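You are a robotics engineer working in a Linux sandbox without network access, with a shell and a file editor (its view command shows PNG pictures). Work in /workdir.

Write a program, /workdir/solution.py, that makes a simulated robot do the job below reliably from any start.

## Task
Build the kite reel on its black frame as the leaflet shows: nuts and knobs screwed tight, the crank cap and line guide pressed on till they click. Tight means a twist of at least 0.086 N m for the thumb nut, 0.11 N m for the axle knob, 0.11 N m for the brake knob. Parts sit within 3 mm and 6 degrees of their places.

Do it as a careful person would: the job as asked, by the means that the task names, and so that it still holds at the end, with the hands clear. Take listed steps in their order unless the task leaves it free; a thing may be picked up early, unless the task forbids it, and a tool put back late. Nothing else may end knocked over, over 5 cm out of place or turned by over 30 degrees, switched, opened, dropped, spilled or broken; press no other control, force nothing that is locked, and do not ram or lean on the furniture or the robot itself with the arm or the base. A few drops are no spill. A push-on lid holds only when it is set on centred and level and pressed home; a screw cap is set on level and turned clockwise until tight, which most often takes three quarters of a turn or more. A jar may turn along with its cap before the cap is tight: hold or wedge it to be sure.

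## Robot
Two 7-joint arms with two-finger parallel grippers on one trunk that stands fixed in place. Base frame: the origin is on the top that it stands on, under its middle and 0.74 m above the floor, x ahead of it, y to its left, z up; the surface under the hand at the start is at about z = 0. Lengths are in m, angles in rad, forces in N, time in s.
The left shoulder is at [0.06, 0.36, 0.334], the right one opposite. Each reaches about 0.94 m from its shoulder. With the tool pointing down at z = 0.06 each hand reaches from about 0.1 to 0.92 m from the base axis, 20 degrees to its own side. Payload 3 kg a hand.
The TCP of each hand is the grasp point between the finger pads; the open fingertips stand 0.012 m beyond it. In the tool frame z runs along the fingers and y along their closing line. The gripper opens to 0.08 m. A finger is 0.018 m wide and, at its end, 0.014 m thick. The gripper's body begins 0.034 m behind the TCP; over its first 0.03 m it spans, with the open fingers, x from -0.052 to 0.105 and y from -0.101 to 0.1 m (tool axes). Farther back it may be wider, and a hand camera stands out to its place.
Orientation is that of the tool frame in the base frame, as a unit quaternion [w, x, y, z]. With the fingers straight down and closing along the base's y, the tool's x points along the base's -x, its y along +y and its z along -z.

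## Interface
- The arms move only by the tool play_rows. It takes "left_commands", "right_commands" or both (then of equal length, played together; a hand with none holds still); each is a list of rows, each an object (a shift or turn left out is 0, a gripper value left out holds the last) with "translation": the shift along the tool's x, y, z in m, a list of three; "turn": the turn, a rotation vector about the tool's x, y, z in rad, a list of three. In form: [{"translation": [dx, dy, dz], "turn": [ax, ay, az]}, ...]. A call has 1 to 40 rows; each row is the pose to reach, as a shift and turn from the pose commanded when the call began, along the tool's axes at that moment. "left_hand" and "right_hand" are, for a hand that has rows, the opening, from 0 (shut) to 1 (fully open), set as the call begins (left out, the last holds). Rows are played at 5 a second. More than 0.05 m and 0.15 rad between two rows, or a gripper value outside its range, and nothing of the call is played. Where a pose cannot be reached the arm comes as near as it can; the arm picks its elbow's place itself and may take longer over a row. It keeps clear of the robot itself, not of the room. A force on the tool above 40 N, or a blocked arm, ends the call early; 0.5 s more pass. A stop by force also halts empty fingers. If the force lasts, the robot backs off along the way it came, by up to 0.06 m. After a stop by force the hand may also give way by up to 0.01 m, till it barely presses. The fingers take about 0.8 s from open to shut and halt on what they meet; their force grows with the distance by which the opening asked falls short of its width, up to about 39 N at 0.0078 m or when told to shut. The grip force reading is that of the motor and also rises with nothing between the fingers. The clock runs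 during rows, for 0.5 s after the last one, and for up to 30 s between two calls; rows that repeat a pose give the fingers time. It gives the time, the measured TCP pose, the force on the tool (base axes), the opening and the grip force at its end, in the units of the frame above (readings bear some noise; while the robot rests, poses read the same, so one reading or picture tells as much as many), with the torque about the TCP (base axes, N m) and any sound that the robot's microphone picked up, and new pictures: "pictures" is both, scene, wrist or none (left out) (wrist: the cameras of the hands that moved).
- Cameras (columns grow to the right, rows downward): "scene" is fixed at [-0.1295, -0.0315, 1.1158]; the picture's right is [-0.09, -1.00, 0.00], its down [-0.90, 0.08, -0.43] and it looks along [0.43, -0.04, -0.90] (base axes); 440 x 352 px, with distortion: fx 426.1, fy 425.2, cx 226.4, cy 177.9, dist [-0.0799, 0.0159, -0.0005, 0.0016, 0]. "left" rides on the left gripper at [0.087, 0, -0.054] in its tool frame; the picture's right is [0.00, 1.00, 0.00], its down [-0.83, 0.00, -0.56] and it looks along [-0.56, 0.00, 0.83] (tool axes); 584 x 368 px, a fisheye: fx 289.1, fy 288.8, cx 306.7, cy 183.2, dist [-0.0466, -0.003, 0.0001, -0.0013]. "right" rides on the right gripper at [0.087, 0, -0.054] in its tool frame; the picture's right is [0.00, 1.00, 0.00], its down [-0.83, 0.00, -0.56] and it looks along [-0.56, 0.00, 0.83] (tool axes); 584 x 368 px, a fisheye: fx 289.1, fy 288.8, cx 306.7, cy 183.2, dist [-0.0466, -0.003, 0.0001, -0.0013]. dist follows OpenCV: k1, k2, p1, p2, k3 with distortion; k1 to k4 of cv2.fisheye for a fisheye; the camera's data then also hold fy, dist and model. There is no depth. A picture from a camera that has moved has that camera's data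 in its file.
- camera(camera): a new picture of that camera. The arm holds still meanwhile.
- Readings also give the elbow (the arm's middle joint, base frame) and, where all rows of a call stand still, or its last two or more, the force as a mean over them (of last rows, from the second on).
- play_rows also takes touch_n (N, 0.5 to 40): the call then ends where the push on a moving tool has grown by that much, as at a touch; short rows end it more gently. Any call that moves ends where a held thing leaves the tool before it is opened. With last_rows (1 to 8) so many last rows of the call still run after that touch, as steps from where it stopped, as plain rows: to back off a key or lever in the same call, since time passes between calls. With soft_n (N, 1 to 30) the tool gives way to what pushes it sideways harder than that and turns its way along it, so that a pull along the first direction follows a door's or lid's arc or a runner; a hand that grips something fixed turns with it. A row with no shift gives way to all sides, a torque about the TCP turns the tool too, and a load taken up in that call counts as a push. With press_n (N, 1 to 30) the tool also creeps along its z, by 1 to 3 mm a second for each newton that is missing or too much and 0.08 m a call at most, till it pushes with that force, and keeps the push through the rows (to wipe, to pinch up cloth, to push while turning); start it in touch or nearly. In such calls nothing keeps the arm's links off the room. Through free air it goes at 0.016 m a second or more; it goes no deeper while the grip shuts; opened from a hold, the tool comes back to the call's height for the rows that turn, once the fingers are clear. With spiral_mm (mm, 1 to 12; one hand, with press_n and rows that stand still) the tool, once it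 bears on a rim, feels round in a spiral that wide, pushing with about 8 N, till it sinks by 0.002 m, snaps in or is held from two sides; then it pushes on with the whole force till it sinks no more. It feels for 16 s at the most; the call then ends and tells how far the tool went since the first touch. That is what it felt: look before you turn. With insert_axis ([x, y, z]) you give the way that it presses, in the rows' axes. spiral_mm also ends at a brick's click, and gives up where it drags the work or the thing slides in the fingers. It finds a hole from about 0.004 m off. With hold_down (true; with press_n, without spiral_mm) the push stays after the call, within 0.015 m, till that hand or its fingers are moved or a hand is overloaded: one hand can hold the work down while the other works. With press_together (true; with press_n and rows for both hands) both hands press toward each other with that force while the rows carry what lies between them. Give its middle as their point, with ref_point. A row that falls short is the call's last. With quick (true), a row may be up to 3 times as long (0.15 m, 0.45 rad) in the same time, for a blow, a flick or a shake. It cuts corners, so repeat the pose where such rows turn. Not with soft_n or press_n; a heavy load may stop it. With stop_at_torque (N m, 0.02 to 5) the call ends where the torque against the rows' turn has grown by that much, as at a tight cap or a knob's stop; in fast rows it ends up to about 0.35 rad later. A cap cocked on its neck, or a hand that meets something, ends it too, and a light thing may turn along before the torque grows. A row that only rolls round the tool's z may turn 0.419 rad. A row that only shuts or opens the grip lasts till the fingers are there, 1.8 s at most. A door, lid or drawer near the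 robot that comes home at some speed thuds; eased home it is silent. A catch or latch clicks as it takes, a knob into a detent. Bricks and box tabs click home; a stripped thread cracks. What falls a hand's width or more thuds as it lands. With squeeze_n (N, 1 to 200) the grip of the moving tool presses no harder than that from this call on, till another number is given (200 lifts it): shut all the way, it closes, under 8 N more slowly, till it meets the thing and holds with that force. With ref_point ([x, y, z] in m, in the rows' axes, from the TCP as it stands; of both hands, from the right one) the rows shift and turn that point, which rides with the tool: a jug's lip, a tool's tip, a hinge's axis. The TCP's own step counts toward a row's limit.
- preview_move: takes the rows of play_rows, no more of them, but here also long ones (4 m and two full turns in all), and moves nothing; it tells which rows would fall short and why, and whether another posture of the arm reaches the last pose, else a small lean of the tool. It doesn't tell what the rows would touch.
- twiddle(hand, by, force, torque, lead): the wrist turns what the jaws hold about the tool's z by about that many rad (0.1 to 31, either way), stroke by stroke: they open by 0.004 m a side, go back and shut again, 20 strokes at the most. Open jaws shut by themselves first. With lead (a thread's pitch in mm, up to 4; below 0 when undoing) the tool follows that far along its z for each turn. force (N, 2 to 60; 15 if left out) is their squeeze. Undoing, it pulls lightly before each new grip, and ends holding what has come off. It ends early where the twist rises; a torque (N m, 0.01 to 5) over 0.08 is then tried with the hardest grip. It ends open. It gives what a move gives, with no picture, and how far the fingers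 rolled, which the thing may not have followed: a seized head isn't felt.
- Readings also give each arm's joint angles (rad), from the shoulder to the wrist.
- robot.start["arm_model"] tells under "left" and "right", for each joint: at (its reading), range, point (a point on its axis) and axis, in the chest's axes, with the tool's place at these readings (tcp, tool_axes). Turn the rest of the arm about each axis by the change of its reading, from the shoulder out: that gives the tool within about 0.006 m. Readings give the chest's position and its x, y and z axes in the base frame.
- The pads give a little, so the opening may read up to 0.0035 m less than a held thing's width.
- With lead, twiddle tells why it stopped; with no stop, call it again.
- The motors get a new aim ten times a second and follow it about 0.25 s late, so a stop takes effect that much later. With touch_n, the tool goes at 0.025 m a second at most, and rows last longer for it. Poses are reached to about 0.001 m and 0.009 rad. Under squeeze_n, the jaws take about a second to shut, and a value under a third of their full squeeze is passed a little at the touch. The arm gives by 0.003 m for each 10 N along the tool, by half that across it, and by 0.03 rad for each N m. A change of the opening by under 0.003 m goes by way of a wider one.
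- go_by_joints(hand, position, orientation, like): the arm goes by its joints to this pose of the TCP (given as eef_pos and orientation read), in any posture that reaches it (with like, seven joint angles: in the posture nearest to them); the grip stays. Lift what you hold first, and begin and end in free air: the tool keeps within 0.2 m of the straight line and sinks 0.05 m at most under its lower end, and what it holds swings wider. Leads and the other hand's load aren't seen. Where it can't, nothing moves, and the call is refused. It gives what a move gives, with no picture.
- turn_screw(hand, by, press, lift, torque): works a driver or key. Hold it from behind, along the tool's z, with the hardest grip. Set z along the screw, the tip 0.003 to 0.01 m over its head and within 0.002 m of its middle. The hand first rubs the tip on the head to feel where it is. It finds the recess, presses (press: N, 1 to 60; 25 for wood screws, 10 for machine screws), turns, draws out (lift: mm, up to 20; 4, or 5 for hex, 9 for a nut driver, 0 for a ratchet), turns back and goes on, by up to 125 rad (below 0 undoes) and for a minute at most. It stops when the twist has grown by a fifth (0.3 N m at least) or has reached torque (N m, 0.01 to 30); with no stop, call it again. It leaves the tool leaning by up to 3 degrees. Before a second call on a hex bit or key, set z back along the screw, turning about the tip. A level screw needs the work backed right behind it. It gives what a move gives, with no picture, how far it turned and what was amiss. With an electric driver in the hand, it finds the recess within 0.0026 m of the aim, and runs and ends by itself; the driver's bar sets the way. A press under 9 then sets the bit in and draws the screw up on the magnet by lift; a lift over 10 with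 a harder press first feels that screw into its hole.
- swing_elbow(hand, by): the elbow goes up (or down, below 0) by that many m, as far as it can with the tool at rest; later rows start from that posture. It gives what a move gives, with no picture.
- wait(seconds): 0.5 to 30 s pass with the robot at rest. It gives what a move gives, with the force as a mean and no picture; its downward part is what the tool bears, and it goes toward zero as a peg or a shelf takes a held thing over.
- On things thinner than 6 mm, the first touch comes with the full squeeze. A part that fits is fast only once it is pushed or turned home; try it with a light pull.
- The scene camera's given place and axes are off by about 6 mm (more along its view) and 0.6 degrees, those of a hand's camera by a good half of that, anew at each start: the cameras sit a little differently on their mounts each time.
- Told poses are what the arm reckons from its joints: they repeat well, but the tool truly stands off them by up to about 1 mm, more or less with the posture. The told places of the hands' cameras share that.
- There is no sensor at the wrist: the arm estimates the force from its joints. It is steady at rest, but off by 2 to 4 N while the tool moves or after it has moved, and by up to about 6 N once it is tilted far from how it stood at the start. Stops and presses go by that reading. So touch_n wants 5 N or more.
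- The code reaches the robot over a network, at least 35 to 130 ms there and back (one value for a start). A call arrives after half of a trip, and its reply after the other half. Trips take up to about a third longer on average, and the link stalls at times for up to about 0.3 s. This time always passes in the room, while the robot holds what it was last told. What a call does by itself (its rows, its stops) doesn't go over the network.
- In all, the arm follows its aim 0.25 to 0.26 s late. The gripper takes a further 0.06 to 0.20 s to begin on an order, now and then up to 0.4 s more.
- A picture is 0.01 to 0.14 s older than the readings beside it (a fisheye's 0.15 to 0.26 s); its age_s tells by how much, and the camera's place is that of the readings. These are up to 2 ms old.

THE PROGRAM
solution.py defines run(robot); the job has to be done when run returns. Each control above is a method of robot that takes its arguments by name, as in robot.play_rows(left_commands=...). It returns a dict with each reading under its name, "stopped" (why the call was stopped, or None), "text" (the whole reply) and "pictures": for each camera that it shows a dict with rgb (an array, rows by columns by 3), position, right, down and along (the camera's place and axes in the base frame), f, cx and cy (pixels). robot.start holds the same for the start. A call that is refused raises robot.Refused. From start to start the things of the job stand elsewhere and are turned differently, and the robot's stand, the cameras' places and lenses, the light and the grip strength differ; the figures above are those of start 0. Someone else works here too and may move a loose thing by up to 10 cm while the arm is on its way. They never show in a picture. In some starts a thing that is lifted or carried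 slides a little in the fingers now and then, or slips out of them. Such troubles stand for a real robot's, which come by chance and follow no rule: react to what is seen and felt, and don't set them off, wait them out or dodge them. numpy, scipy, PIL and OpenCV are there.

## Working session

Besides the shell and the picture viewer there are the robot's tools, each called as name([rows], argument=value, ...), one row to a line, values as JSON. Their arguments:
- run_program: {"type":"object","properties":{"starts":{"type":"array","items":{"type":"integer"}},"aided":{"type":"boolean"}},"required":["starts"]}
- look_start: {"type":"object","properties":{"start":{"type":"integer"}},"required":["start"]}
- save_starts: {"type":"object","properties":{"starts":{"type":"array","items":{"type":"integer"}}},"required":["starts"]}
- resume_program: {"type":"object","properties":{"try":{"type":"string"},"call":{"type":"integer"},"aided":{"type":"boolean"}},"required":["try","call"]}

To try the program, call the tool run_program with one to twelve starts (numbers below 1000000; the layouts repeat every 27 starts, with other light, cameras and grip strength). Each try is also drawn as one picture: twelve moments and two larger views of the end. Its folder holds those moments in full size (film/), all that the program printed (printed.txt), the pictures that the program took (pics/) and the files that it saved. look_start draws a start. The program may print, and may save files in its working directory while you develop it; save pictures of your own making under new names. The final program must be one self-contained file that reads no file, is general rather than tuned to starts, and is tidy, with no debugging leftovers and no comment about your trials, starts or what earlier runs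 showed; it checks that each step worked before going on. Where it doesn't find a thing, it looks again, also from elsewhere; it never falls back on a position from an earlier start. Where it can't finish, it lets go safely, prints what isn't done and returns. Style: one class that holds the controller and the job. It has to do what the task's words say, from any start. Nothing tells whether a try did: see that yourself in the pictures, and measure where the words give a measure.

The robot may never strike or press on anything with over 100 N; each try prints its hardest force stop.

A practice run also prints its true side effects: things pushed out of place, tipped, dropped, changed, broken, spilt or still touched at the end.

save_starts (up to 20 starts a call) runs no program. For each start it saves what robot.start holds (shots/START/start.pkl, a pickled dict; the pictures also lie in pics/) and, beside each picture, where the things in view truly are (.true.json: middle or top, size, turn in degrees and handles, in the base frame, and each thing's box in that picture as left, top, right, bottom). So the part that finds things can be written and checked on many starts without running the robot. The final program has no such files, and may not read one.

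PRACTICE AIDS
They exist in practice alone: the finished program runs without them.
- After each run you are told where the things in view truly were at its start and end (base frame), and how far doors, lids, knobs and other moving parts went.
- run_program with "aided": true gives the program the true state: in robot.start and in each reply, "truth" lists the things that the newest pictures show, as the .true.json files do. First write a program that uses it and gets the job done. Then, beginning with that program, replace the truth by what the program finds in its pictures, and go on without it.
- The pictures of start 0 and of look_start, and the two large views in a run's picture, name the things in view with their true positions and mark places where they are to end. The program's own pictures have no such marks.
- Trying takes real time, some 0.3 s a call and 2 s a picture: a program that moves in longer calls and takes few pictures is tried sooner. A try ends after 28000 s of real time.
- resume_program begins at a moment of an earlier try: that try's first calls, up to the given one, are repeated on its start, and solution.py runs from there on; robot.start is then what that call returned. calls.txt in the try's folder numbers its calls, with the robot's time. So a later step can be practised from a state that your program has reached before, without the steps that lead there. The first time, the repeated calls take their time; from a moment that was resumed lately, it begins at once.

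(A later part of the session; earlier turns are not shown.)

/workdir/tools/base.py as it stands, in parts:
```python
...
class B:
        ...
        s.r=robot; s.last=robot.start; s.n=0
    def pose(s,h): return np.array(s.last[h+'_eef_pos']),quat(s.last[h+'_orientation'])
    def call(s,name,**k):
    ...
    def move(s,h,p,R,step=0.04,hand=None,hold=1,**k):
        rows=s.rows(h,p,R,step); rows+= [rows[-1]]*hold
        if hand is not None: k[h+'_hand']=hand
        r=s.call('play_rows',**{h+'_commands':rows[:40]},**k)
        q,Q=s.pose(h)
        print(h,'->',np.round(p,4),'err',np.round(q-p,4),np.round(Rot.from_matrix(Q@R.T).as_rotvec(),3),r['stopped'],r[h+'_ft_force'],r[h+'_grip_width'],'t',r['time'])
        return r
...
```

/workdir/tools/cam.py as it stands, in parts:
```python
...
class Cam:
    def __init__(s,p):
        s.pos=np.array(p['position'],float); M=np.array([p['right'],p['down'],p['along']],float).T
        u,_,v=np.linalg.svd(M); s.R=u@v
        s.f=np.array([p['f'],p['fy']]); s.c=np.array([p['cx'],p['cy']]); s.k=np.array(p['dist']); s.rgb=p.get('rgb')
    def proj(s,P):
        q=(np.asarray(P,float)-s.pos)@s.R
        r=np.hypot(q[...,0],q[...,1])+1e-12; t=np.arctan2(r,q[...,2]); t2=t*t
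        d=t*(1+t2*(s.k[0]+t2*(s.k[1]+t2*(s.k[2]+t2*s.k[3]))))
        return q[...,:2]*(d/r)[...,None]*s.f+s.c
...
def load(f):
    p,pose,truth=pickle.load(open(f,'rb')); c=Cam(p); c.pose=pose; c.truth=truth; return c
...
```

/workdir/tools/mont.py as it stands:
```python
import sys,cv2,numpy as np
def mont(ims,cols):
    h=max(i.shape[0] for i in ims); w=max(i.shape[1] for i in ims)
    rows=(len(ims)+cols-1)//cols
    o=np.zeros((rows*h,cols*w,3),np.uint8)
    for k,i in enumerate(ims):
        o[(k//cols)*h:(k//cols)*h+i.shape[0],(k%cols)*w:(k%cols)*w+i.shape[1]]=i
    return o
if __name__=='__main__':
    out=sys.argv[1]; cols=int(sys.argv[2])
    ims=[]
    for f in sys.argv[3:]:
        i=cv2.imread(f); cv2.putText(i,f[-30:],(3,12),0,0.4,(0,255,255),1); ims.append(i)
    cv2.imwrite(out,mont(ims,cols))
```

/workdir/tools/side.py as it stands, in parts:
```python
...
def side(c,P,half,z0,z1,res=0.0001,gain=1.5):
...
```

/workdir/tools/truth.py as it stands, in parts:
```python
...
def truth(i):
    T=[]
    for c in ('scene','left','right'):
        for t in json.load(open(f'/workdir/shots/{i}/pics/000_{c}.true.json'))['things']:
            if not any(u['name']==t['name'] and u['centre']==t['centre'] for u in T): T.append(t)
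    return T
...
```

```bash
cd /workdir
cd runs/008_start18; python3 ../../tools/mont.py ../../view/m.png 4 sv_*.png cal_left_[02].png
```

```text
(no output)
```

View /workdir/view/m.png

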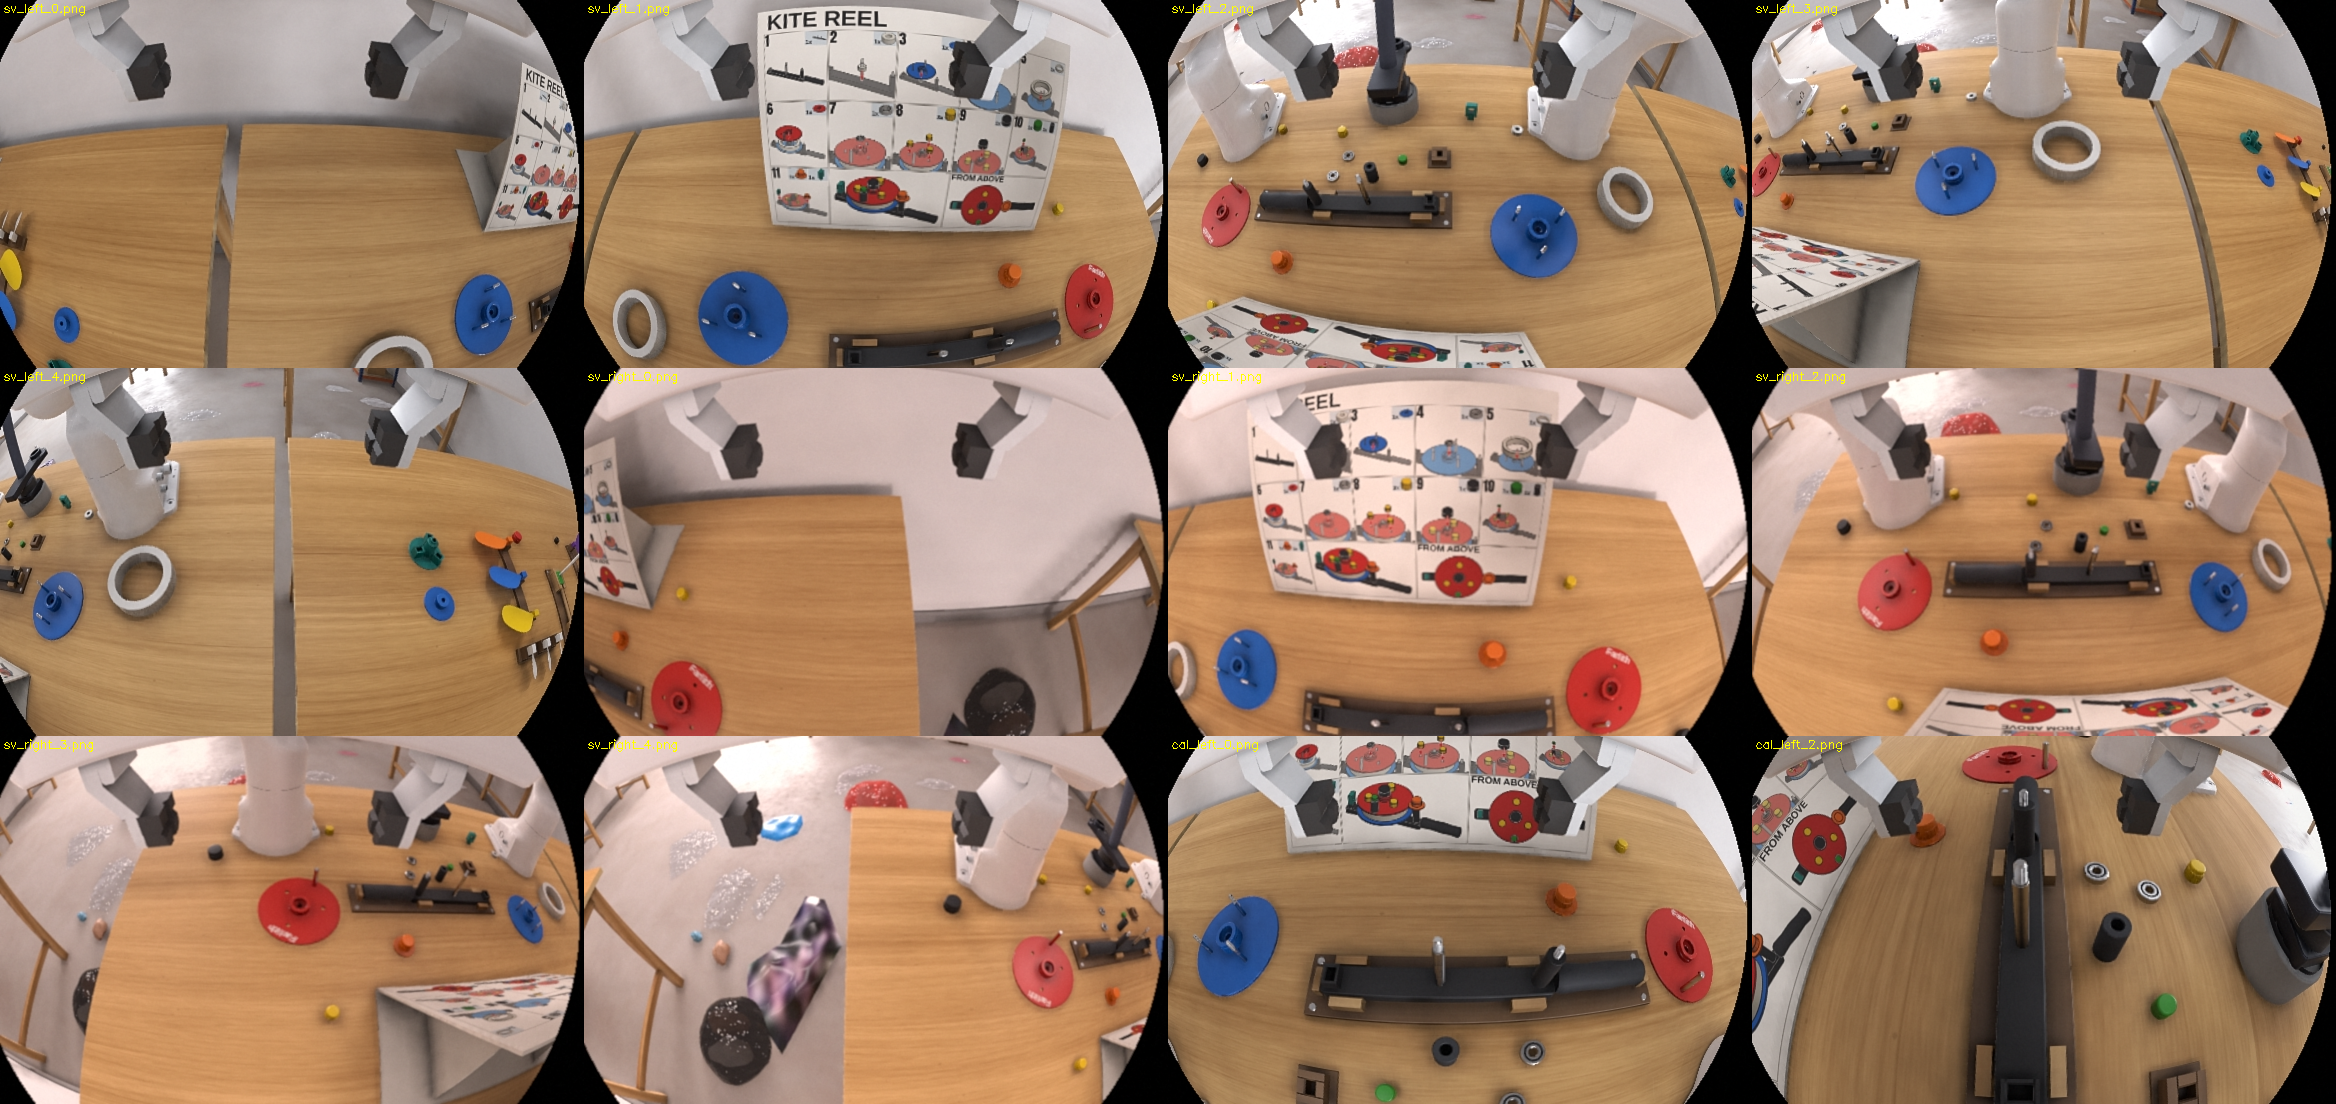

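```bash
cd /workdir; cat > tools/colstat.py <<'E'
import sys; sys.path.insert(0,'tools')
from cam import *; from truth import truth
import glob,collections
np.set_printoptions(precision=2,suppress=True,linewidth=170)
V=[]
for i in range(40):
    s=pickle.load(open(f'shots/{i}/start.pkl','rb'))
    for h in('left','right'): V.append((Cam(s['pictures'][h]),json.load(open(f'shots/{i}/pics/000_{h}.true.json'))['things']))
for f in glob.glob('runs/008*/*.pkl'): c=load(f); V.append((c,c.truth))
D=collections.defaultdict(list); W=[]
g=np.stack(np.meshgrid(np.arange(584),np.arange(368)),-1)[::4,::4]
for c,T in V:
    L=np.log(c.rgb+6.); F=np.stack([L[...,0]-L[...,1],L[...,2]-L[...,1],L[...,1]],-1)
    f=F[::4,::4].reshape(-1,3); m=(f[:,0]>.1)&(f[:,0]<.6)&(f[:,1]<-.2)&(f[:,2]>3.8)
    w=np.median(f[m],0); W.append(w); 
    k=(np.abs(f-w)<[.15,.25,.7]).all(1); D['wood'].append((f[k]-w)[::50])
    for t in T:
        n=t['name']; p=np.array(t['centre']); sz=t['size']
        if n in('leaflet','reel frame') or np.linalg.norm(p-c.pos)>.5: continue
        a=np.linspace(0,6.28,12)
        r={'line spool':.051,'studded flange':.06,'crank flange':.03,'reel spacer':.007,'ball bearing':.008,'line guide':.002}.get(n,sz[0]*.2); z={'line spool':.026,'studded flange':.004,'crank flange':.004,'reel spacer':.01,'ball bearing':.007,'line guide':.035}.get(n,p[2])
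        uv=c.proj(np.c_[p[0]+r*np.cos(a),p[1]+r*np.sin(a),a*0+z]).round().astype(int)
        if (uv<5).any() or (uv[:,1]>255).any() or (np.abs(uv[:,0]-306)>260).any(): continue
        D[n].append(np.median(F[uv[:,1],uv[:,0]],0)[None]-w)
print('wood abs',np.percentile(W,[0,5,50,95,100],axis=0).T)
for n,l in D.items():
    l=np.vstack(l); print(n,len(l),*np.percentile(l,[2,15,50,85,98],axis=0).T)
E
python3 tools/colstat.py
```

```text
wood abs [[ 0.18  0.23  0.3   0.34  0.36]
 [-0.56 -0.53 -0.47 -0.38 -0.36]
 [ 4.38  4.43  4.8   5.02  5.06]]
wood 20808 [-0.07 -0.02  0.    0.02  0.05] [-0.07 -0.03 -0.    0.04  0.19] [-0.54 -0.15  0.    0.12  0.26]
reel spacer 39 [-0.24 -0.23 -0.22 -0.14 -0.06] [0.17 0.29 0.36 0.37 0.39] [-0.32 -0.11  0.26  0.38  0.39]
crank flange 37 [0.6  0.78 0.96 1.02 1.06] [0.28 0.29 0.3  0.34 0.36] [-1.16 -1.1  -1.02 -0.75 -0.63]
ball bearing 78 [-0.23 -0.22 -0.16 -0.09 -0.01] [0.03 0.17 0.31 0.38 0.41] [-0.68 -0.43 -0.21  0.05  0.26]
thumb nut 116 [-0.08 -0.06 -0.04  0.01  0.06] [-1.39 -1.18 -0.99 -0.74 -0.44] [-0.58 -0.27  0.09  0.22  0.32]
axle knob 22 [-0.26 -0.24 -0.22 -0.2  -0.09] [0.28 0.4  0.43 0.44 0.44] [-1.5  -1.03 -0.94 -0.91 -0.73]
brake knob 37 [0.36 0.42 0.44 0.5  0.55] [-0.8  -0.58 -0.43 -0.3  -0.1 ] [-1.1  -0.79 -0.38 -0.28 -0.23]
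line guide 43 [-1.25 -1.12 -1.01 -0.79 -0.22] [0.14 0.27 0.33 0.35 0.35] [-0.58 -0.33 -0.11 -0.02  0.03]
line spool 14 [-0.25 -0.24 -0.22 -0.21 -0.2 ] [0.36 0.37 0.38 0.39 0.39] [0.18 0.26 0.34 0.41 0.43]
studded flange 30 [-0.98 -0.92 -0.86 -0.77 -0.7 ] [0.89 0.92 0.95 0.97 0.99] [-0.47 -0.42 -0.34 -0.31 -0.26]
crank grip 53 [-0.27 -0.26 -0.21 -0.17 -0.12] [0.28 0.34 0.38 0.43 0.45] [-1.47 -1.39 -1.27 -0.92  0.04]
crank cap 34 [-0.95 -0.93 -0.85 -0.76 -0.67] [-0.8  -0.62 -0.45 -0.31 -0.21] [-0.67 -0.61 -0.14  0.11  0.14]
small hub 4 [-1.42 -1.31 -1.12 -0.95 -0.85] [0.31 0.33 0.36 0.38 0.39] [-0.65 -0.62 -0.53 -0.37 -0.3 ]
large petal 1 [-0.96 -0.96 -0.96 -0.96 -0.96] [0.98 0.98 0.98 0.98 0.98] [-0.3 -0.3 -0.3 -0.3 -0.3]
```

```bash
cd /workdir; python3 - <<'E'
import sys; sys.path.insert(0,'tools')
from side import *
def rect(c,x0,x1,y0,y1,z,res=.0002):
    X,Y=np.meshgrid(np.arange(x1,x0,-res),np.arange(y1,y0,-res),indexing='ij')
    uv=c.proj(np.stack([X+.235,Y-.01,X*0+z],-1)).astype(np.float32)
    im=cv2.remap(c.rgb,uv[...,0],uv[...,1],cv2.INTER_CUBIC)[:,:,::-1].copy()
    for k in range(int(y0*200),int(y1*200)):
        x=int((y1-k/200)/res); cv2.line(im,(x,0),(x,14 if k%2==0 else 6),(0,255,255))
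        if k%4==0: cv2.putText(im,str(k*5),(x-10,26),0,.4,(0,255,255))
    for k in range(int(x0*200),int(x1*200)):
        y=int((x1-k/200)/res); cv2.line(im,(0,y),(14 if k%2==0 else 6,y),(0,255,255))
        if k%2==0: cv2.putText(im,str(k*5),(16,y+4),0,.4,(0,255,255))
    return im
d='runs/008_start18/cal_left_'
cv2.imwrite('view/m.png',np.vstack([rect(load(d+'0.pkl'),-.04,.04,-.23,.135,.006),rect(load(d+'5.pkl'),-.04,.04,-.23,.135,.016)]))
E
```

```text
(no output)
```

View /workdir/view/m.png

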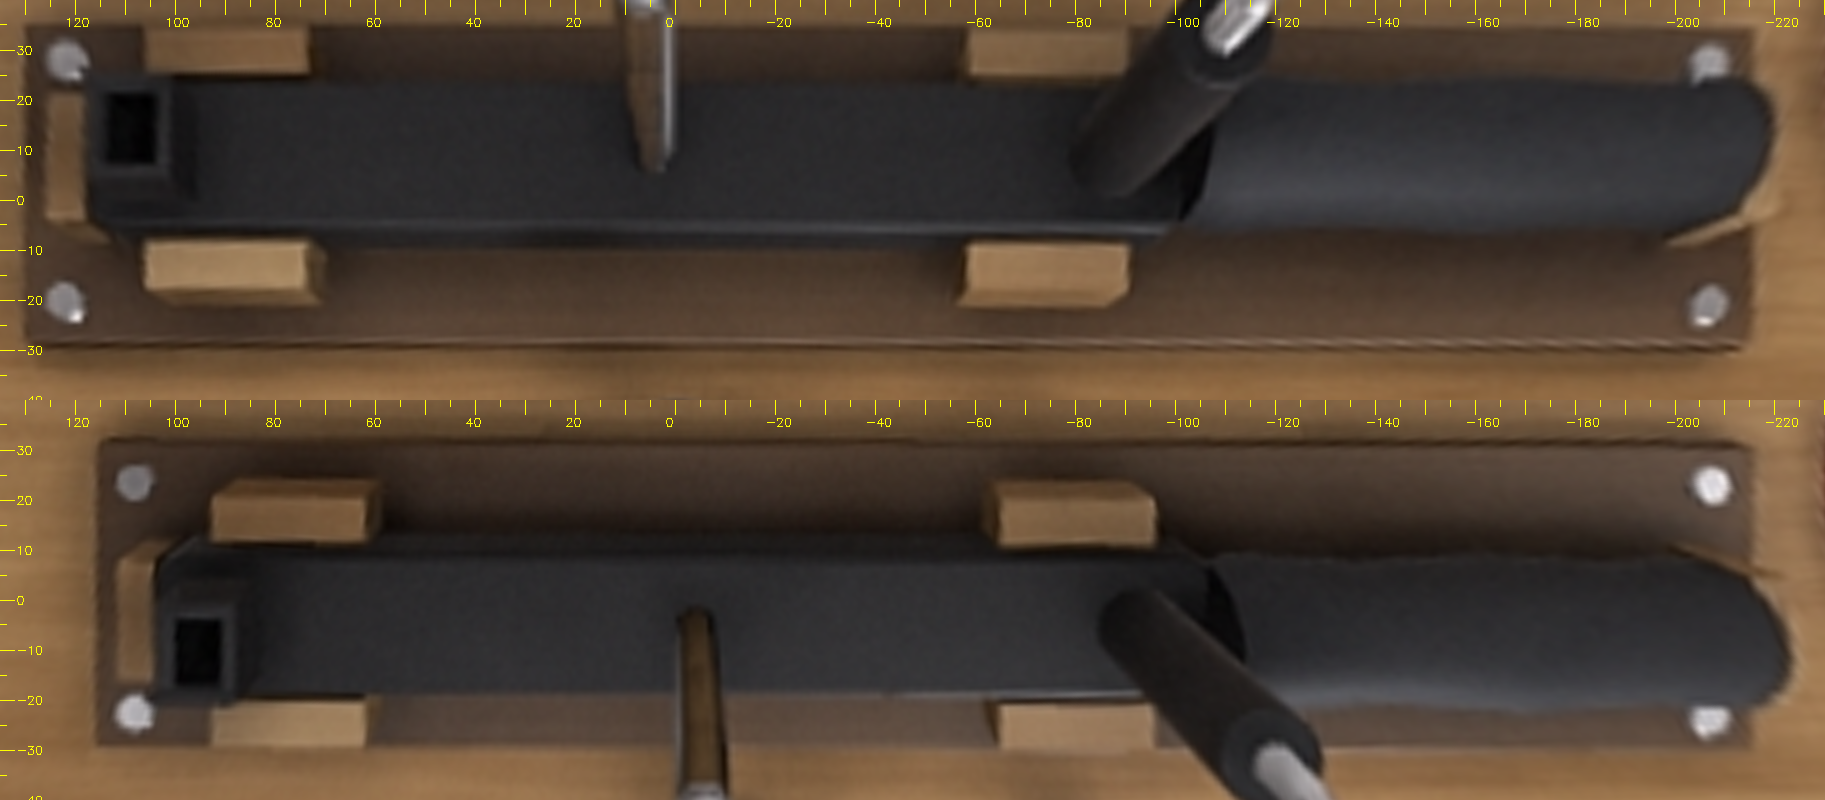

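```bash
cd /workdir; cat > src/a_head.py <<'E'
"""Builds the kite reel on its frame with two arms, guided by the two hand cameras.

The hands survey the table, calibrate their cameras on the frame and then fit the parts in the
leaflet's order. Every part is found again just before it is gripped, measured in the fingers,
and checked by touch and by sight once it is in place. Lengths are in m and angles in rad.
"""
from types import SimpleNamespace

import cv2
import numpy as np
from scipy.spatial.transform import Rotation

SIDE = {"left": 1.0, "right": -1.0}
UP = np.array([0.0, 0.0, 1.0])

E
cat > src/b_shapes.py <<'E'
# Shapes are lists of upright solids (x, y, a, b, bottom, top), given in mm: a box with half
# sides a and b, or a cylinder of radius a where b is 0. A negative a marks an opening or a
# ring on a top face.
STUD_RADIUS, CRANK_RADIUS = 0.041, 0.058
STUD_ANGLES = np.radians([60.0, 180.0, 300.0])
STUDS = [(1000 * STUD_RADIUS * np.cos(a), 1000 * STUD_RADIUS * np.sin(a)) for a in STUD_ANGLES]
SHAPES = {name: np.array(solids) / 1000 for name, solids in {
    "jig": [(0, -46.5, 31, 169, 0, 6), (0, 110.5, 12.5, 4, 6, 16)]
    + [(x, y, 3.5, 0, 6, 7.2) for x in (-24, 24) for y in (-208, 115)]
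    + [(x, y, 4, 16, 6, 16) for x in (-18.5, 18.5) for y in (-76, 82)],
    "bar": [(0, -47, 14, 153, 6, 20), (0, -148, 12, 52, 6, 31)],
    "axle": [(0, 0, 4, 0, 20, 78), (0, 0, 2.8, 0, 78, 90)],
    "brake post": [(0, -85, 8, 0, 20, 66), (0, -85, 2.8, 0, 66, 78)],
    "socket": [(0, 92, 10, 8, 20, 30), (0, 92, -6.3, -4.3, 29, 29)],
    "spacer": [(0, 0, 11, 0, 0, 10), (0, 0, -4.5, 0, 10, 10)],
    "bearing": [(0, 0, 11, 0, 0, 7), (0, 0, -8.7, 0, 7, 7), (0, 0, -7.1, 0, 7, 7)],
    "studded flange": [(0, 0, 70, 0, 0, 4), (0, 0, 17, 0, 4, 20), (0, 0, -11.5, 0, 20, 20)]
    + [(x, y, 2.5, 0, 4, 44) for x, y in STUDS],
    "spool": [(0, 0, 58, 0, 0, 26), (0, 0, -45, 0, 26, 26)],
    "crank flange": [(0, 0, 70, 0, 0, 4), (0, 0, 17, 0, 4, 16), (0, 0, -11.5, 0, 16, 16),
                     (1000 * CRANK_RADIUS, 0, 3, 0, 4, 46)]
    + [(x, y, -3, 0, 4, 4) for x, y in STUDS],
    "thumb nut": [(0, 0, 9.5, 0, 0, 17)],
    "axle knob": [(0, 0, 15, 0, 0, 20)],
    "crank grip": [(0, 0, 10, 0, 0, 34), (0, 0, -3.8, 0, 34, 34)],
    "crank cap": [(0, 0, 8, 0, 0, 12)],
    "brake knob": [(0, 0, 20, 0, 0, 3), (0, 0, 13, 0, 3, 22)],
    "line guide": [(0, 0, 11, 6, 10, 40), (0, 0, 6, 4, 0, 10)],
}.items()}

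E
cat > src/v_vision.py <<'E'
    # ---------------------------------------------------------------- cameras

    def make_view(self, hand, reply):
        """Bundles a hand camera's picture with its lens, its told place and the tool's pose."""
        picture = reply["pictures"][hand]
        axes = np.array([picture["right"], picture["down"], picture["along"]], float).T
        axes = Rotation.from_matrix(axes).as_matrix()
        return SimpleNamespace(
            hand=hand, axes=axes, place=np.array(picture["position"], float),
            focus=np.array([picture["f"], picture["fy"]]),
            middle=np.array([picture["cx"], picture["cy"]]), dist=np.array(picture["dist"]),
            image=cv2.GaussianBlur(picture["rgb"].astype(np.float32), (0, 0), 0.6),
            tcp=np.array(reply[hand + "_eef_pos"]), tool=axes @ CAMERA_AXES.T,
            opening=reply[hand + "_grip_width"], held=self.held[hand], colours=None)

    def eye(self, view, mount=None):
        """The camera's true place and axes: the told ones, corrected by the calibration."""
        mount = self.mount[view.hand] if mount is None else mount
        return (view.place + view.axes @ mount[:3],
                view.axes @ Rotation.from_rotvec(mount[3:]).as_matrix())

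    def project(self, view, points, mount=None):
        place, axes = self.eye(view, mount)
        local = (points - place) @ axes
        across = np.hypot(local[..., 0], local[..., 1]) + 1e-12
        angle = np.arctan2(across, local[..., 2])
        bent = angle * np.polyval(np.r_[view.dist[::-1], 1.0], np.minimum(angle, 1.4) ** 2)
        return local[..., :2] * (bent / across)[..., None] * view.focus + view.middle

    def on_plane(self, view, pixels, height):
        """Where the rays of these pixels meet the level plane at that height."""
        flat = (np.asarray(pixels, float) - view.middle) / view.focus
        bent = np.linalg.norm(flat, axis=-1) + 1e-12
        angle = bent
        for _ in range(8):
            angle = bent / np.polyval(np.r_[view.dist[::-1], 1.0], angle ** 2)
        place, axes = self.eye(view)
        rays = np.concatenate([flat * (np.sin(angle) / bent)[..., None],
                               np.cos(angle)[..., None]], -1) @ axes.T
        return place + rays * ((height - place[2]) / np.minimum(rays[..., 2], -1e-3))[..., None]

    def in_sight(self, view, points, past_load=True):
        """Which points lie in the picture, hidden neither by the hand nor by what it holds."""
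        pixels = self.project(view, points)
        rows, columns = view.image.shape[:2]
        seen = ((pixels > 3) & (pixels < [columns - 4, rows - 4])).all(-1)
        seen &= np.linalg.norm((pixels - view.middle) / view.focus, axis=-1) < LENS_CIRCLE
        place = self.eye(view)[0]
        gripper = hand_solids(view.opening)[:-1] + [0, 0, 0.001, 0.001, 0, 0.001]
        seen &= ~hidden((points - view.tcp) @ view.tool, (place - view.tcp) @ view.tool, gripper)
        if view.held and past_load:
            origin, axes = view.tcp + view.tool @ view.held.offset, view.tool @ view.held.axes
            seen &= ~hidden((points - origin) @ axes, (place - origin) @ axes,
                            grown(SHAPES[view.held.part.kind], 0.002))
        return seen

    # ---------------------------------------------------------------- fitting shapes to edges

    def outline(self, view, solids, pose, cover=(), past_load=True):
        """The points and tangents of the solids' edges that this view can see."""
        axes = pose_axes(pose)
        place = (self.eye(view)[0] - pose[:3]) @ axes
        points, tangents = edges_of(solids, place)
        seen = ~hidden(points, place, np.vstack([solids, *cover]))
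        seen &= self.in_sight(view, pose[:3] + points @ axes.T, past_load)
        return points[seen], tangents[seen]

    def profiles(self, view, points, tangents, poses, steps):
        """Edge strength across each outline point, at these steps in pixels, for each pose."""
        axes = np.swapaxes(pose_axes(poses), -1, -2)
        world = poses[..., None, :3] + points @ axes
        pixels = self.project(view, world)
        along = self.project(view, world + 1e-4 * tangents @ axes) - pixels
        normals = along[..., ::-1] * [1, -1] / (np.linalg.norm(along, axis=-1)[..., None] + 1e-12)
        spots = (pixels[..., None, :] + normals[..., None, :] * steps[:, None]).astype(np.float32)
        spots = spots.reshape((len(poses), -1, 2) if poses.ndim > 1 else (-1, len(steps), 2))
        colours = cv2.remap(view.image, spots, None, cv2.INTER_CUBIC, None, cv2.BORDER_REPLICATE)
        colours = colours.reshape(pixels.shape[:-1] + (len(steps), 3))
        change = (colours[..., 2:, :] - colours[..., :-2, :]) / (steps[2] - steps[0])
        grey = change.mean(-1)
        strength = np.sqrt(grey ** 2 + 2 * ((change - grey[..., None]) ** 2).sum(-1))
        return pixels, normals, strength / (colours.mean((-1, -2))[..., None] + 40)

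    def best_pose(self, view, solids, poses, cover=(), past_load=True):
        """Of several poses, the one whose outline lies best on the picture's edges."""
        middle = poses[len(poses) // 2]
        points, tangents = self.outline(view, solids, middle, cover, past_load)
        if len(points) < 8:
            return middle, 0.0
        thin = slice(None, None, 1 + len(points) // 250)
        strength = self.profiles(view, points[thin], tangents[thin], poses,
                                 np.array([-1.0, 0.0, 1.0]))[2][..., 0]
        scores = (strength / (strength + 0.06)).mean(-1)
        return poses[scores.argmax()], scores.max()

    def match(self, view, solids, pose, reach, cover=(), past_load=True):
        """Pairs each outline point with the strongest edge within reach pixels of it."""
        points, tangents = self.outline(view, solids, pose, cover, past_load)
        if len(points) < 4:
            return None
        steps = np.arange(-reach - 1, reach + 1.01, 0.5)
        pixels, normals, strength = self.profiles(view, points, tangents, pose, steps)
        before, here, after = strength[:, :-2], strength[:, 1:-1], strength[:, 2:]
        steps = steps[2:-2]
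        peaks = here * (here >= before) * (here > after)
        rows = np.arange(len(points))
        best = rows, (peaks * np.exp(-0.5 * (steps / reach) ** 2)).argmax(1)
        curve = np.minimum(before[best] - 2 * here[best] + after[best], -1e-9)
        shift = steps[best[1]] + 0.25 * np.clip((before[best] - after[best]) / curve, -1, 1)
        return SimpleNamespace(view=view, points=points, normals=normals,
                               pixels=pixels + normals * shift[:, None],
                               weights=peaks[best] ** 2 / (peaks[best] ** 2 + 0.04 ** 2))

    def solve(self, matches, pose, prior, spread, scale, mount_spread=(0.0,) * 6):
        """Robust least squares for a pose, and for the camera's mount where that is left free.

        Returns the pose, the mount and the share of the outline that lies on an edge.
        """
        hand = matches[0].view.hand
        state, prior = np.r_[pose, self.mount[hand]], np.r_[prior, np.zeros(6)]
        spread = np.r_[spread, mount_spread]
        free = np.flatnonzero(spread)
        strengths = np.concatenate([m.weights for m in matches])

        def misses(x):
            axes = pose_axes(x[:6])
            return np.concatenate([
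                ((self.project(m.view, x[:3] + m.points @ axes.T,
                               x[6:] if m.view.hand == hand else None) - m.pixels)
                 * m.normals).sum(1) for m in matches])

        miss = misses(state)
        slopes = np.array([(misses(state + 1e-5 * np.eye(12)[k]) - miss) / 1e-5 for k in free]).T
        for softness in (3.0, 1.5, 1.0, 1.0):
            weights = EDGE_TRUST * strengths / (1 + (miss / (scale * softness)) ** 2) ** 2
            stiffness = slopes.T @ (slopes * weights[:, None]) + np.diag(spread[free] ** -2.0)
            pull = slopes.T @ (weights * miss) + (state - prior)[free] / spread[free] ** 2
            state[free] -= np.linalg.solve(stiffness, pull)
            miss = misses(state)
        return state[:6], state[6:], float(np.mean(strengths * (np.abs(miss) < 0.9)))

    def fit(self, views, solids, pose, spread, cover=(), reach=3.0, past_load=True):
        """Refines the pose of the solids on the edges in these views; also gives the fit's worth."""
        prior, worth = pose.copy(), 0.0
        for reach, scale in ((reach, reach / 2), (2.0, 0.9), (1.5, 0.6)):
            matches = [m for view in views
                       if (m := self.match(view, solids, pose, reach, cover, past_load))]
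            if not matches:
                return prior, 0.0
            pose, _, worth = self.solve(matches, pose, prior, spread, scale)
        return pose, worth

E
cat > src/d_geom.py <<'E'

def rot(axis, angle):
    """Rotation matrices about the x (0), y (1) or z (2) axis."""
    angle = np.asarray(angle, float)
    i, j = (axis + 1) % 3, (axis + 2) % 3
    matrix = np.zeros(angle.shape + (3, 3))
    matrix[..., axis, axis] = 1
    matrix[..., i, i] = matrix[..., j, j] = np.cos(angle)
    matrix[..., j, i], matrix[..., i, j] = np.sin(angle), -np.sin(angle)
    return matrix


def wrap(angle, period=2 * np.pi):
    return (angle + period / 2) % period - period / 2


def heading(yaw):
    return np.array([np.cos(yaw), np.sin(yaw), 0.0])


def tool_axes(yaw, lean=0.0):
    """The tool pointing down with its camera looking along yaw; lean swings the tips that way."""
    return rot(2, yaw) @ rot(1, -lean) @ np.diag([-1.0, 1.0, -1.0])


def make_pose(position, yaw=0.0):
    """A pose is (x, y, z, yaw, tilt about x, tilt about y)."""
    return np.r_[position, yaw, 0.0, 0.0]


def pose_axes(pose):
    return rot(0, pose[..., 4]) @ rot(1, pose[..., 5]) @ rot(2, pose[..., 3])


def pose_grid(pose, shift, step, turn=0.0, turn_step=1.0):
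    """Poses on a grid round this one, which is the middle entry."""
    shifts = np.arange(-round(shift / step), round(shift / step) + 1) * step
    turns = np.arange(-round(turn / turn_step), round(turn / turn_step) + 1) * turn_step
    grid = np.meshgrid(shifts, shifts, 0.0, turns, 0.0, 0.0, indexing="ij")
    return pose + np.stack(grid, -1).reshape(-1, 6)


def grown(solids, margin):
    solids = solids[solids[:, 2] > 0]
    return solids + margin * np.c_[np.zeros((len(solids), 2)), np.ones(len(solids)),
                                   solids[:, 3] > 0, -np.ones(len(solids)), np.ones(len(solids))]


def moved(solids, x=0.0, y=0.0, z=0.0):
    return solids + [x, y, 0, 0, z, z]


def hand_solids(opening):
    """The gripper as boxes in the tool's frame: fingertips, finger roots, body, fitting, camera."""
    gap = opening / 2
    fingers = [(0, side * (gap + middle), width, thickness, back, front) for side in (-1, 1)
               for middle, width, thickness, back, front in
               ((0.007, 0.009, 0.007, -0.012, 0.012), (0.014, 0.0105, 0.012, -0.034, -0.012))]
    return np.array(fingers + [(0, 0, 0.024, 0.1, -0.1, -0.034), (0, 0, 0.033, 0.103, -0.1, -0.05),
                               (-0.04, 0, 0.012, 0.018, -0.085, -0.046),
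                               (0.087, 0, 0.018, 0.014, -0.075, -0.036)])


def edges_of(solids, eye):
    """Points and tangents along the solids' rims and along their sides as seen from the eye."""
    points, tangents = [], []

    def line(start, end):
        start, end = np.array(start), np.array(end)
        count = int(np.clip(np.linalg.norm(end - start) / 0.00151, 2, 30))
        points.append(start + (np.arange(count)[:, None] + 0.5) / count * (end - start))
        tangents.append(np.tile((end - start) / np.linalg.norm(end - start), (count, 1)))

    for x, y, a, b, bottom, top in solids:
        levels = (top, bottom) if a > 0 else (top,)
        a, b = abs(a), abs(b)
        if b:
            corners = [(x - a, y - b), (x + a, y - b), (x + a, y + b), (x - a, y + b)]
            for k, corner in enumerate(corners):
                for z in levels:
                    line((*corners[k - 1], z), (*corner, z))
                if top > bottom:
                    line((*corner, bottom), (*corner, top))
            continue
        angles = np.linspace(0, 2 * np.pi, int(np.clip(a / 0.000191, 12, 120)), endpoint=False)
        for z in levels:
            points.append(np.c_[x + a * np.cos(angles), y + a * np.sin(angles), 0 * angles + z])
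            tangents.append(np.c_[-np.sin(angles), np.cos(angles), 0 * angles])
        if top > bottom:
            towards = np.arctan2(eye[1] - y, eye[0] - x)
            half = np.arccos(min(1.0, a / (np.hypot(eye[0] - x, eye[1] - y) + 1e-9)))
            for angle in (towards - half, towards + half):
                flank = x + a * np.cos(angle), y + a * np.sin(angle)
                line((*flank, bottom), (*flank, top))
    return np.vstack(points), np.vstack(tangents)


def hidden(points, eye, solids):
    """Which points have one of the solids between them and the eye."""
    x, y, a, b, bottom, top = grown(solids, -0.0002).T
    start = points[..., None, :] - np.c_[x, y, (bottom + top) / 2]
    way = (eye - points)[..., None, :] + 1e-12
    half = np.c_[a, np.where(b > 0, b, a), (top - bottom) / 2]
    first, second = (-half - start) / way, (half - start) / way
    enter, leave = np.minimum(first, second).max(-1), np.maximum(first, second).min(-1)
    length = (way[..., :2] ** 2).sum(-1)
    nearest = -(start[..., :2] * way[..., :2]).sum(-1) / length
    miss = ((start[..., :2] + nearest[..., None] * way[..., :2]) ** 2).sum(-1)
    chord = np.sqrt(np.maximum(a * a - miss, 0) / length)
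    enter = np.where(b > 0, enter, np.maximum(enter, nearest - chord))
    leave = np.where(b > 0, leave, np.minimum(leave, nearest + chord))
    return (np.maximum(enter, 0) < np.minimum(leave, 1)).any(-1)

E
cat > tools/vt.py <<'E'
# offline vision harness
import pickle,glob,sys,cv2,numpy as np
np.set_printoptions(precision=2,suppress=True,linewidth=170)
S=lambda n:open('/workdir/src/'+n+'.py').read()
exec(S('a_head')+S('b_shapes')+S('d_geom')+'''
CAMERA_AXES = rot(1, -0.5982) @ rot(2, np.pi / 2)
LENS_CIRCLE=1.0
EDGE_TRUST=1.0
class V:
    def __init__(self): self.mount={h:np.zeros(6) for h in SIDE}; self.held={h:None for h in SIDE}
'''+S('v_vision'))
def loadv(b,f,h):
    p,pose,truth=pickle.load(open(f,'rb'))
    v=b.make_view(h,{'pictures':{h:p},h+'_eef_pos':pose[0],h+'_grip_width':.08}); v.truth=truth; v.R=pose[1]; return v
def draw(b,v,solids,pose,cover=(),k=3,crop=True,past_load=True):
    P,T=b.outline(v,solids,pose,cover,past_load); uv=b.project(v,pose[:3]+P@pose_axes(pose).T)
    im=cv2.resize(np.clip(v.image,0,255).astype(np.uint8)[:,:,::-1],None,fx=k,fy=k,interpolation=cv2.INTER_CUBIC)
    q=((uv+.5)*k-.5).round().astype(int)
    for x,y in q: im[y:y+1+(k>3),x:x+1+(k>3)]=(0,255,0)
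    if crop and len(q):
        a=np.maximum(q.min(0)-12*k,0); c=q.max(0)+12*k; im=im[a[1]:c[1],a[0]:c[0]]
    return im[::-1,::-1].copy()
E
cat > tools/caltest.py <<'E'
from vt import *
import time
def calib(b,h,views,pose,solids,cover,tilt=.002):
    b.mount[h]=np.zeros(6); M=[]
    for v in views:
        p,s=b.best_pose(v,solids,pose_grid(pose,.014,.001),cover)
        p,w=b.fit([v],solids,p,[.01,.01,.004,.02,.01,.01],cover,4.)
        M.append(b.match(v,solids,p,1.5,cover))
    sp=[.02,.02,.0005,.05,tilt,tilt]; ms=[.005]*3+[.01]*3; prior=pose.copy()
    for sc in (8,3,1): pose,b.mount[h],w=b.solve(M,pose,prior,sp,sc,ms)
    for k in range(3):
        M=[b.match(v,solids,pose,1.5,cover) for v in views]
        pose,b.mount[h],w=b.solve(M,pose,prior,sp,.6,ms)
    return pose,w
if __name__=='__main__':
  solids=np.vstack([SHAPES[k] for k in('jig','axle','brake post','socket')]); cover=[SHAPES['bar']]
  for st,A in ((0,(.335,-.06)),(13,(.335,-.16)),(18,(.235,-.01))):
    for h in SIDE:
        b=V(); views=[loadv(b,f'/workdir/runs/008_start{st}/cal_{h}_{i}.pkl',h) for i in range(10)]
        t=time.time(); pose,w=calib(b,h,views,make_pose([*A,0]),solids,cover)
        print(st,h,(pose-make_pose([*A,0]))*1000,b.mount[h]*1000,round(w,2),round(time.time()-t,1),Rot if 0 else '',Rotation.from_matrix(views[0].tool.T@views[0].R).as_rotvec()*1000)
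        if st==18 and h=='left': cv2.imwrite('/workdir/view/m.png',np.vstack([draw(b,views[i],solids,pose,cover,3,False)[300:1000] for i in (1,)]))
E
cd tools; python3 caltest.py
```

```text
0 left [-0.17 -0.35  1.32 -6.19 -1.21 -0.41] [-2.51  0.75  1.41  4.99  3.24  6.61] 0.52 2.8  [-1.22  0.06 -0.44]
0 right [ 0.49 -0.97  2.11  2.52 -1.49  0.33] [ 0.42  2.12  4.99  3.4   9.01 -6.37] 0.45 2.9  [-2.39  1.37 -0.62]
13 left [-0.68 -0.49  1.43  4.58 -2.67  2.47] [-1.1   3.38  7.19 -1.51  1.93 -3.02] 0.41 2.5  [-1.01 -0.57  0.77]
13 right [ 0.08 -1.32  1.71  4.8  -1.23  1.99] [-3.8   1.57  5.62  1.15  4.13 -6.22] 0.49 2.5  [-0.27 -0.82  1.31]
18 left [ 0.23  0.34  2.06  2.64  1.48 -0.46] [-4.19 -3.08 -0.77 -4.01  0.82 -5.08] 0.51 2.6  [-1.07  0.01  0.22]
18 right [-0.47  0.55  1.49  1.7   1.59 -1.39] [-1.98  0.6  -5.56 -2.86  2.35 -3.24] 0.48 2.8  [ 0.74 -0.38  0.62]
```

View /workdir/view/m.png

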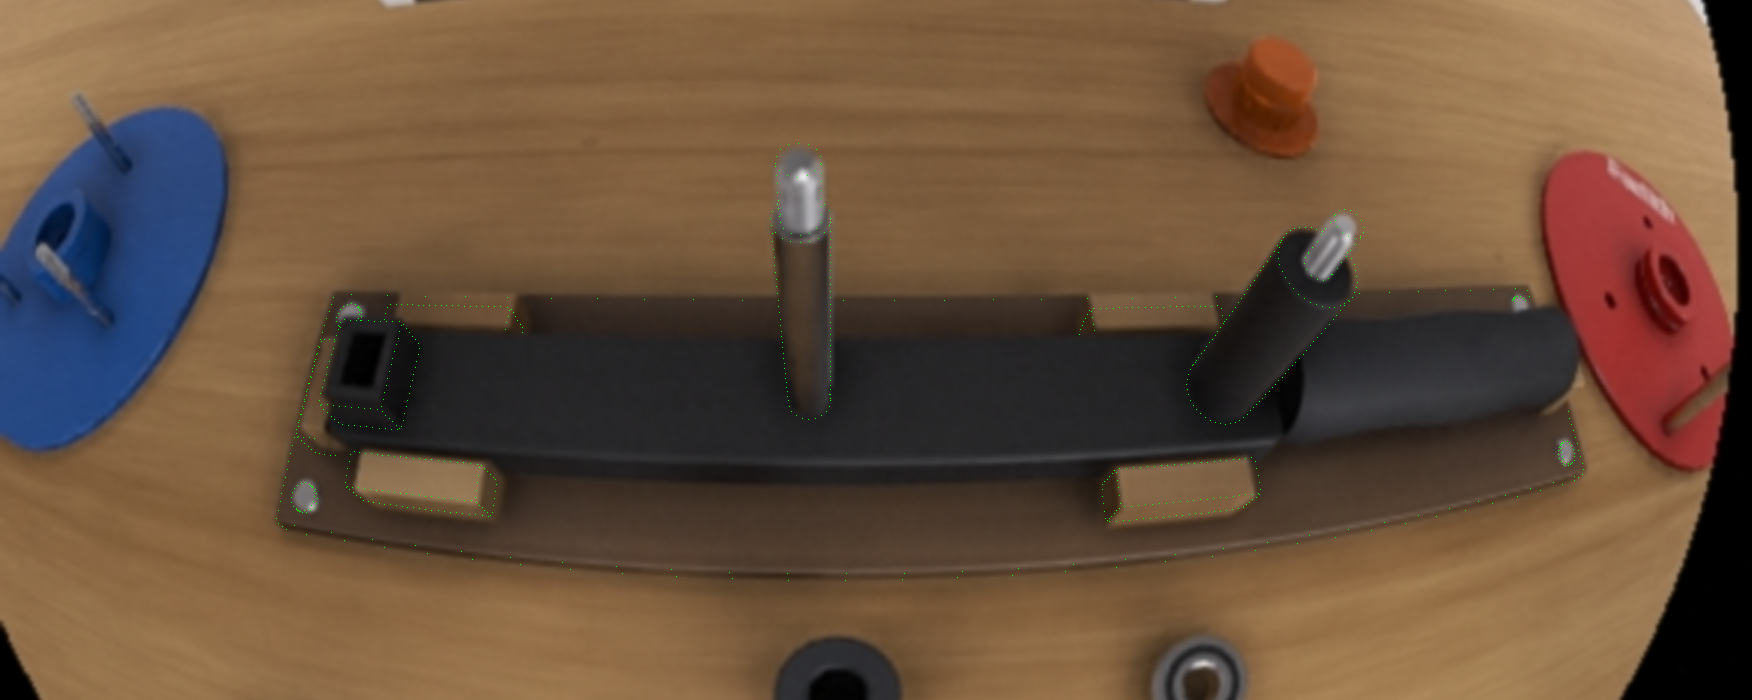

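```bash
cd /workdir/tools; cat > dims.py <<'E'
from vt import *
from scipy.spatial import cKDTree
def fitdims(build,D,groups,cover=(),iters=8,reach0=3.,dsig=2.,verbose=True):
    """groups: list of dict(b,views,pose,spread,mspread)"""
    names=list(D); d0=np.array([D[n] for n in names],float); d=d0.copy()
    for g in groups: g.setdefault('prior',g['pose'].copy())
    for it in range(iters):
        reach=max(1.5,reach0*.75**it); sc=reach/2.5
        mk=lambda dd:np.array(build(SimpleNamespace(**dict(zip(names,dd)))))/1000
        solids=mk(d); N=len(d)+12*len(groups); H=np.zeros((N,N)); G=np.zeros(N); inl=[]
        for gi,g in enumerate(groups):
            b=g['b']; h=g['views'][0].hand; x=np.r_[g['pose'],b.mount[h]]
            idx=np.r_[np.arange(len(d)),len(d)+12*gi+np.arange(12)]
            for v in g['views']:
                m=b.match(v,solids,g['pose'],reach,g.get('cover',cover),g.get('past',True))
                if m is None: continue
                eye=(b.eye(v)[0]-x[:3])@pose_axes(x[:6]); P0,_=edges_of(solids,eye); k=cKDTree(P0).query(m.points)[1]
                f=lambda P,x:((b.project(v,x[:3]+P@pose_axes(x[:6]).T,x[6:])-m.pixels)*m.normals).sum(1)
                r=f(m.points,x); J=[]
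                for i in range(len(d)):
                    P=edges_of(mk(d+1e-4*np.eye(len(d))[i]),eye)[0]
                    J.append((f(P[k],x)-r)/1e-4 if len(P)==len(P0) else 0*r)
                J+=[(f(m.points,x+1e-5*np.eye(12)[i])-r)/1e-5 for i in range(12)]
                J=np.array(J).T; w=m.weights/(1+(r/sc)**2)**2
                H[np.ix_(idx,idx)]+=J.T@(J*w[:,None]); G[idx]+=J.T@(w*r); inl.append(np.mean(m.weights*(np.abs(r)<.9)))
            s=np.maximum(np.r_[g['spread'],g['mspread']],1e-8); j=idx[len(d):]
            H[j,j]+=s**-2.; G[j]+=(x-np.r_[g['prior'],np.where(s[6:]<1e-7,x[6:],0)])/s**2
        j=np.arange(len(d)); H[j,j]+=dsig**-2; G[j]+=(d-d0)/dsig**2
        st=-np.linalg.solve(H,G); d+=st[:len(d)]
        for gi,g in enumerate(groups):
            e=st[len(d)+12*gi:][:12]; g['pose']=g['pose']+e[:6]; h=g['views'][0].hand; g['b'].mount[h]=g['b'].mount[h]+e[6:]
    if verbose: print(round(np.mean(inl),3),{n:round(float(x),2) for n,x in zip(names,d)})
    return dict(zip(names,d)),mk(d)
if __name__=='__main__':
    from caltest import calib
    def build(d):
        return [(0,(d.py1+d.py0)/2,d.px,(d.py1-d.py0)/2,0,d.pz),(0,d.ey,d.ex,d.eh,d.pz,d.bz)]+[(x,y,d.sr,0,d.pz,d.sz) for x in(-d.sx,d.sx) for y in (d.sy0,d.sy1)]+[(x,y,d.bw,d.bl,d.pz,d.bz) for x in(-d.bx,d.bx) for y in (d.by0,d.by1)]+\
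         [(0,0,d.ar,0,d.fz,d.az),(0,0,d.tr,0,d.az,d.tz),(0,d.qy,d.qr,0,d.fz,d.qz),(0,d.qy,d.tr,0,d.qz,d.qt),(0,d.gy,d.gx,d.gh,d.fz,d.gz),(0,d.gy,-d.hx,-d.hy,d.hz,d.hz)]
    D=dict(py1=122.5,py0=-215.5,px=31,pz=6,ey=110.5,ex=12.5,eh=4,bz=16,sr=3.5,sz=7.2,sx=24,sy0=-208,sy1=115,bw=4,bl=15,bx=18.5,by0=-76,by1=82,ar=4,fz=20,az=78,tr=2.8,tz=90,qy=-85,qr=8,qz=66,qt=78,gy=92,gx=10,gh=8,gz=30,hx=6.3,hy=4.3,hz=29)
    solids=np.array(build(SimpleNamespace(**D)))/1000; cover=[SHAPES['bar']]; G=[]
    for st,A in ((0,(.335,-.06)),(13,(.335,-.16)),(18,(.235,-.01))):
      for h in SIDE:
        b=V(); views=[loadv(b,f'/workdir/runs/008_start{st}/cal_{h}_{i}.pkl',h) for i in range(10)]
        pose,w=calib(b,h,views,make_pose([*A,0]),solids,cover)
        G.append(dict(b=b,views=views,pose=pose,prior=make_pose([*A,0]),spread=[.02,.02,.0003,.05,.002,.002],mspread=[.005]*3+[.01]*3))
    D,solids=fitdims(build,D,G,cover,10,3.)
    for g in G: print((g['pose']-g['prior'])*1000,g['b'].mount[g['views'][0].hand]*1000)
    g=G[4]; cv2.imwrite('/workdir/view/m.png',draw(g['b'],g['views'][1],solids,g['pose'],cover,3,False)[400:900])
E
time python3 dims.py
```

```text
0.727 {'py1': 124.77, 'py0': -219.14, 'px': 31.66, 'pz': 7.22, 'ey': 110.4, 'ex': 11.8, 'eh': 3.52, 'bz': 19.07, 'sr': 3.6, 'sz': 7.56, 'sx': 24.11, 'sy0': -210.39, 'sy1': 116.33, 'bw': 4.44, 'bl': 15.12, 'bx': 20.14, 'by0': -75.01, 'by1': 80.25, 'ar': 4.05, 'fz': 20.98, 'az': 78.9, 'tr': 2.99, 'tz': 89.87, 'qy': -86.25, 'qr': 8.01, 'qz': 66.03, 'qt': 77.3, 'gy': 92.17, 'gx': 9.45, 'gh': 7.49, 'gz': 32.95, 'hx': 6.3, 'hy': 4.3, 'hz': 29.0}
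[-0.17 -0.36 -0.45 -1.39 -1.06 -0.97] [-2.89 -0.48  0.36  1.3   6.03  2.61]
[ 0.62 -0.92  0.41  6.53 -1.09 -1.4 ] [  0.34   0.73   3.99  -1.14  10.34 -11.03]
[-0.45 -0.36  0.47 -0.85 -1.27 -0.33] [-1.41  1.79  6.44 -7.45  4.91  4.21]
[ 0.32 -1.25  0.29  0.11 -0.64 -0.57] [-3.6  -0.02  4.43 -5.13  2.3  -3.43]
[ 0.22  0.29  0.12  2.14  0.27 -1.09] [-4.03 -3.98 -2.03 -6.12  0.06 -5.29]
[-0.51  0.63 -0.32  2.5   1.07 -1.69] [-2.05  0.26 -7.14 -3.13  2.84 -4.28]
real	1m46.061s
user	2m44.198s
sys	0m1.152s
```

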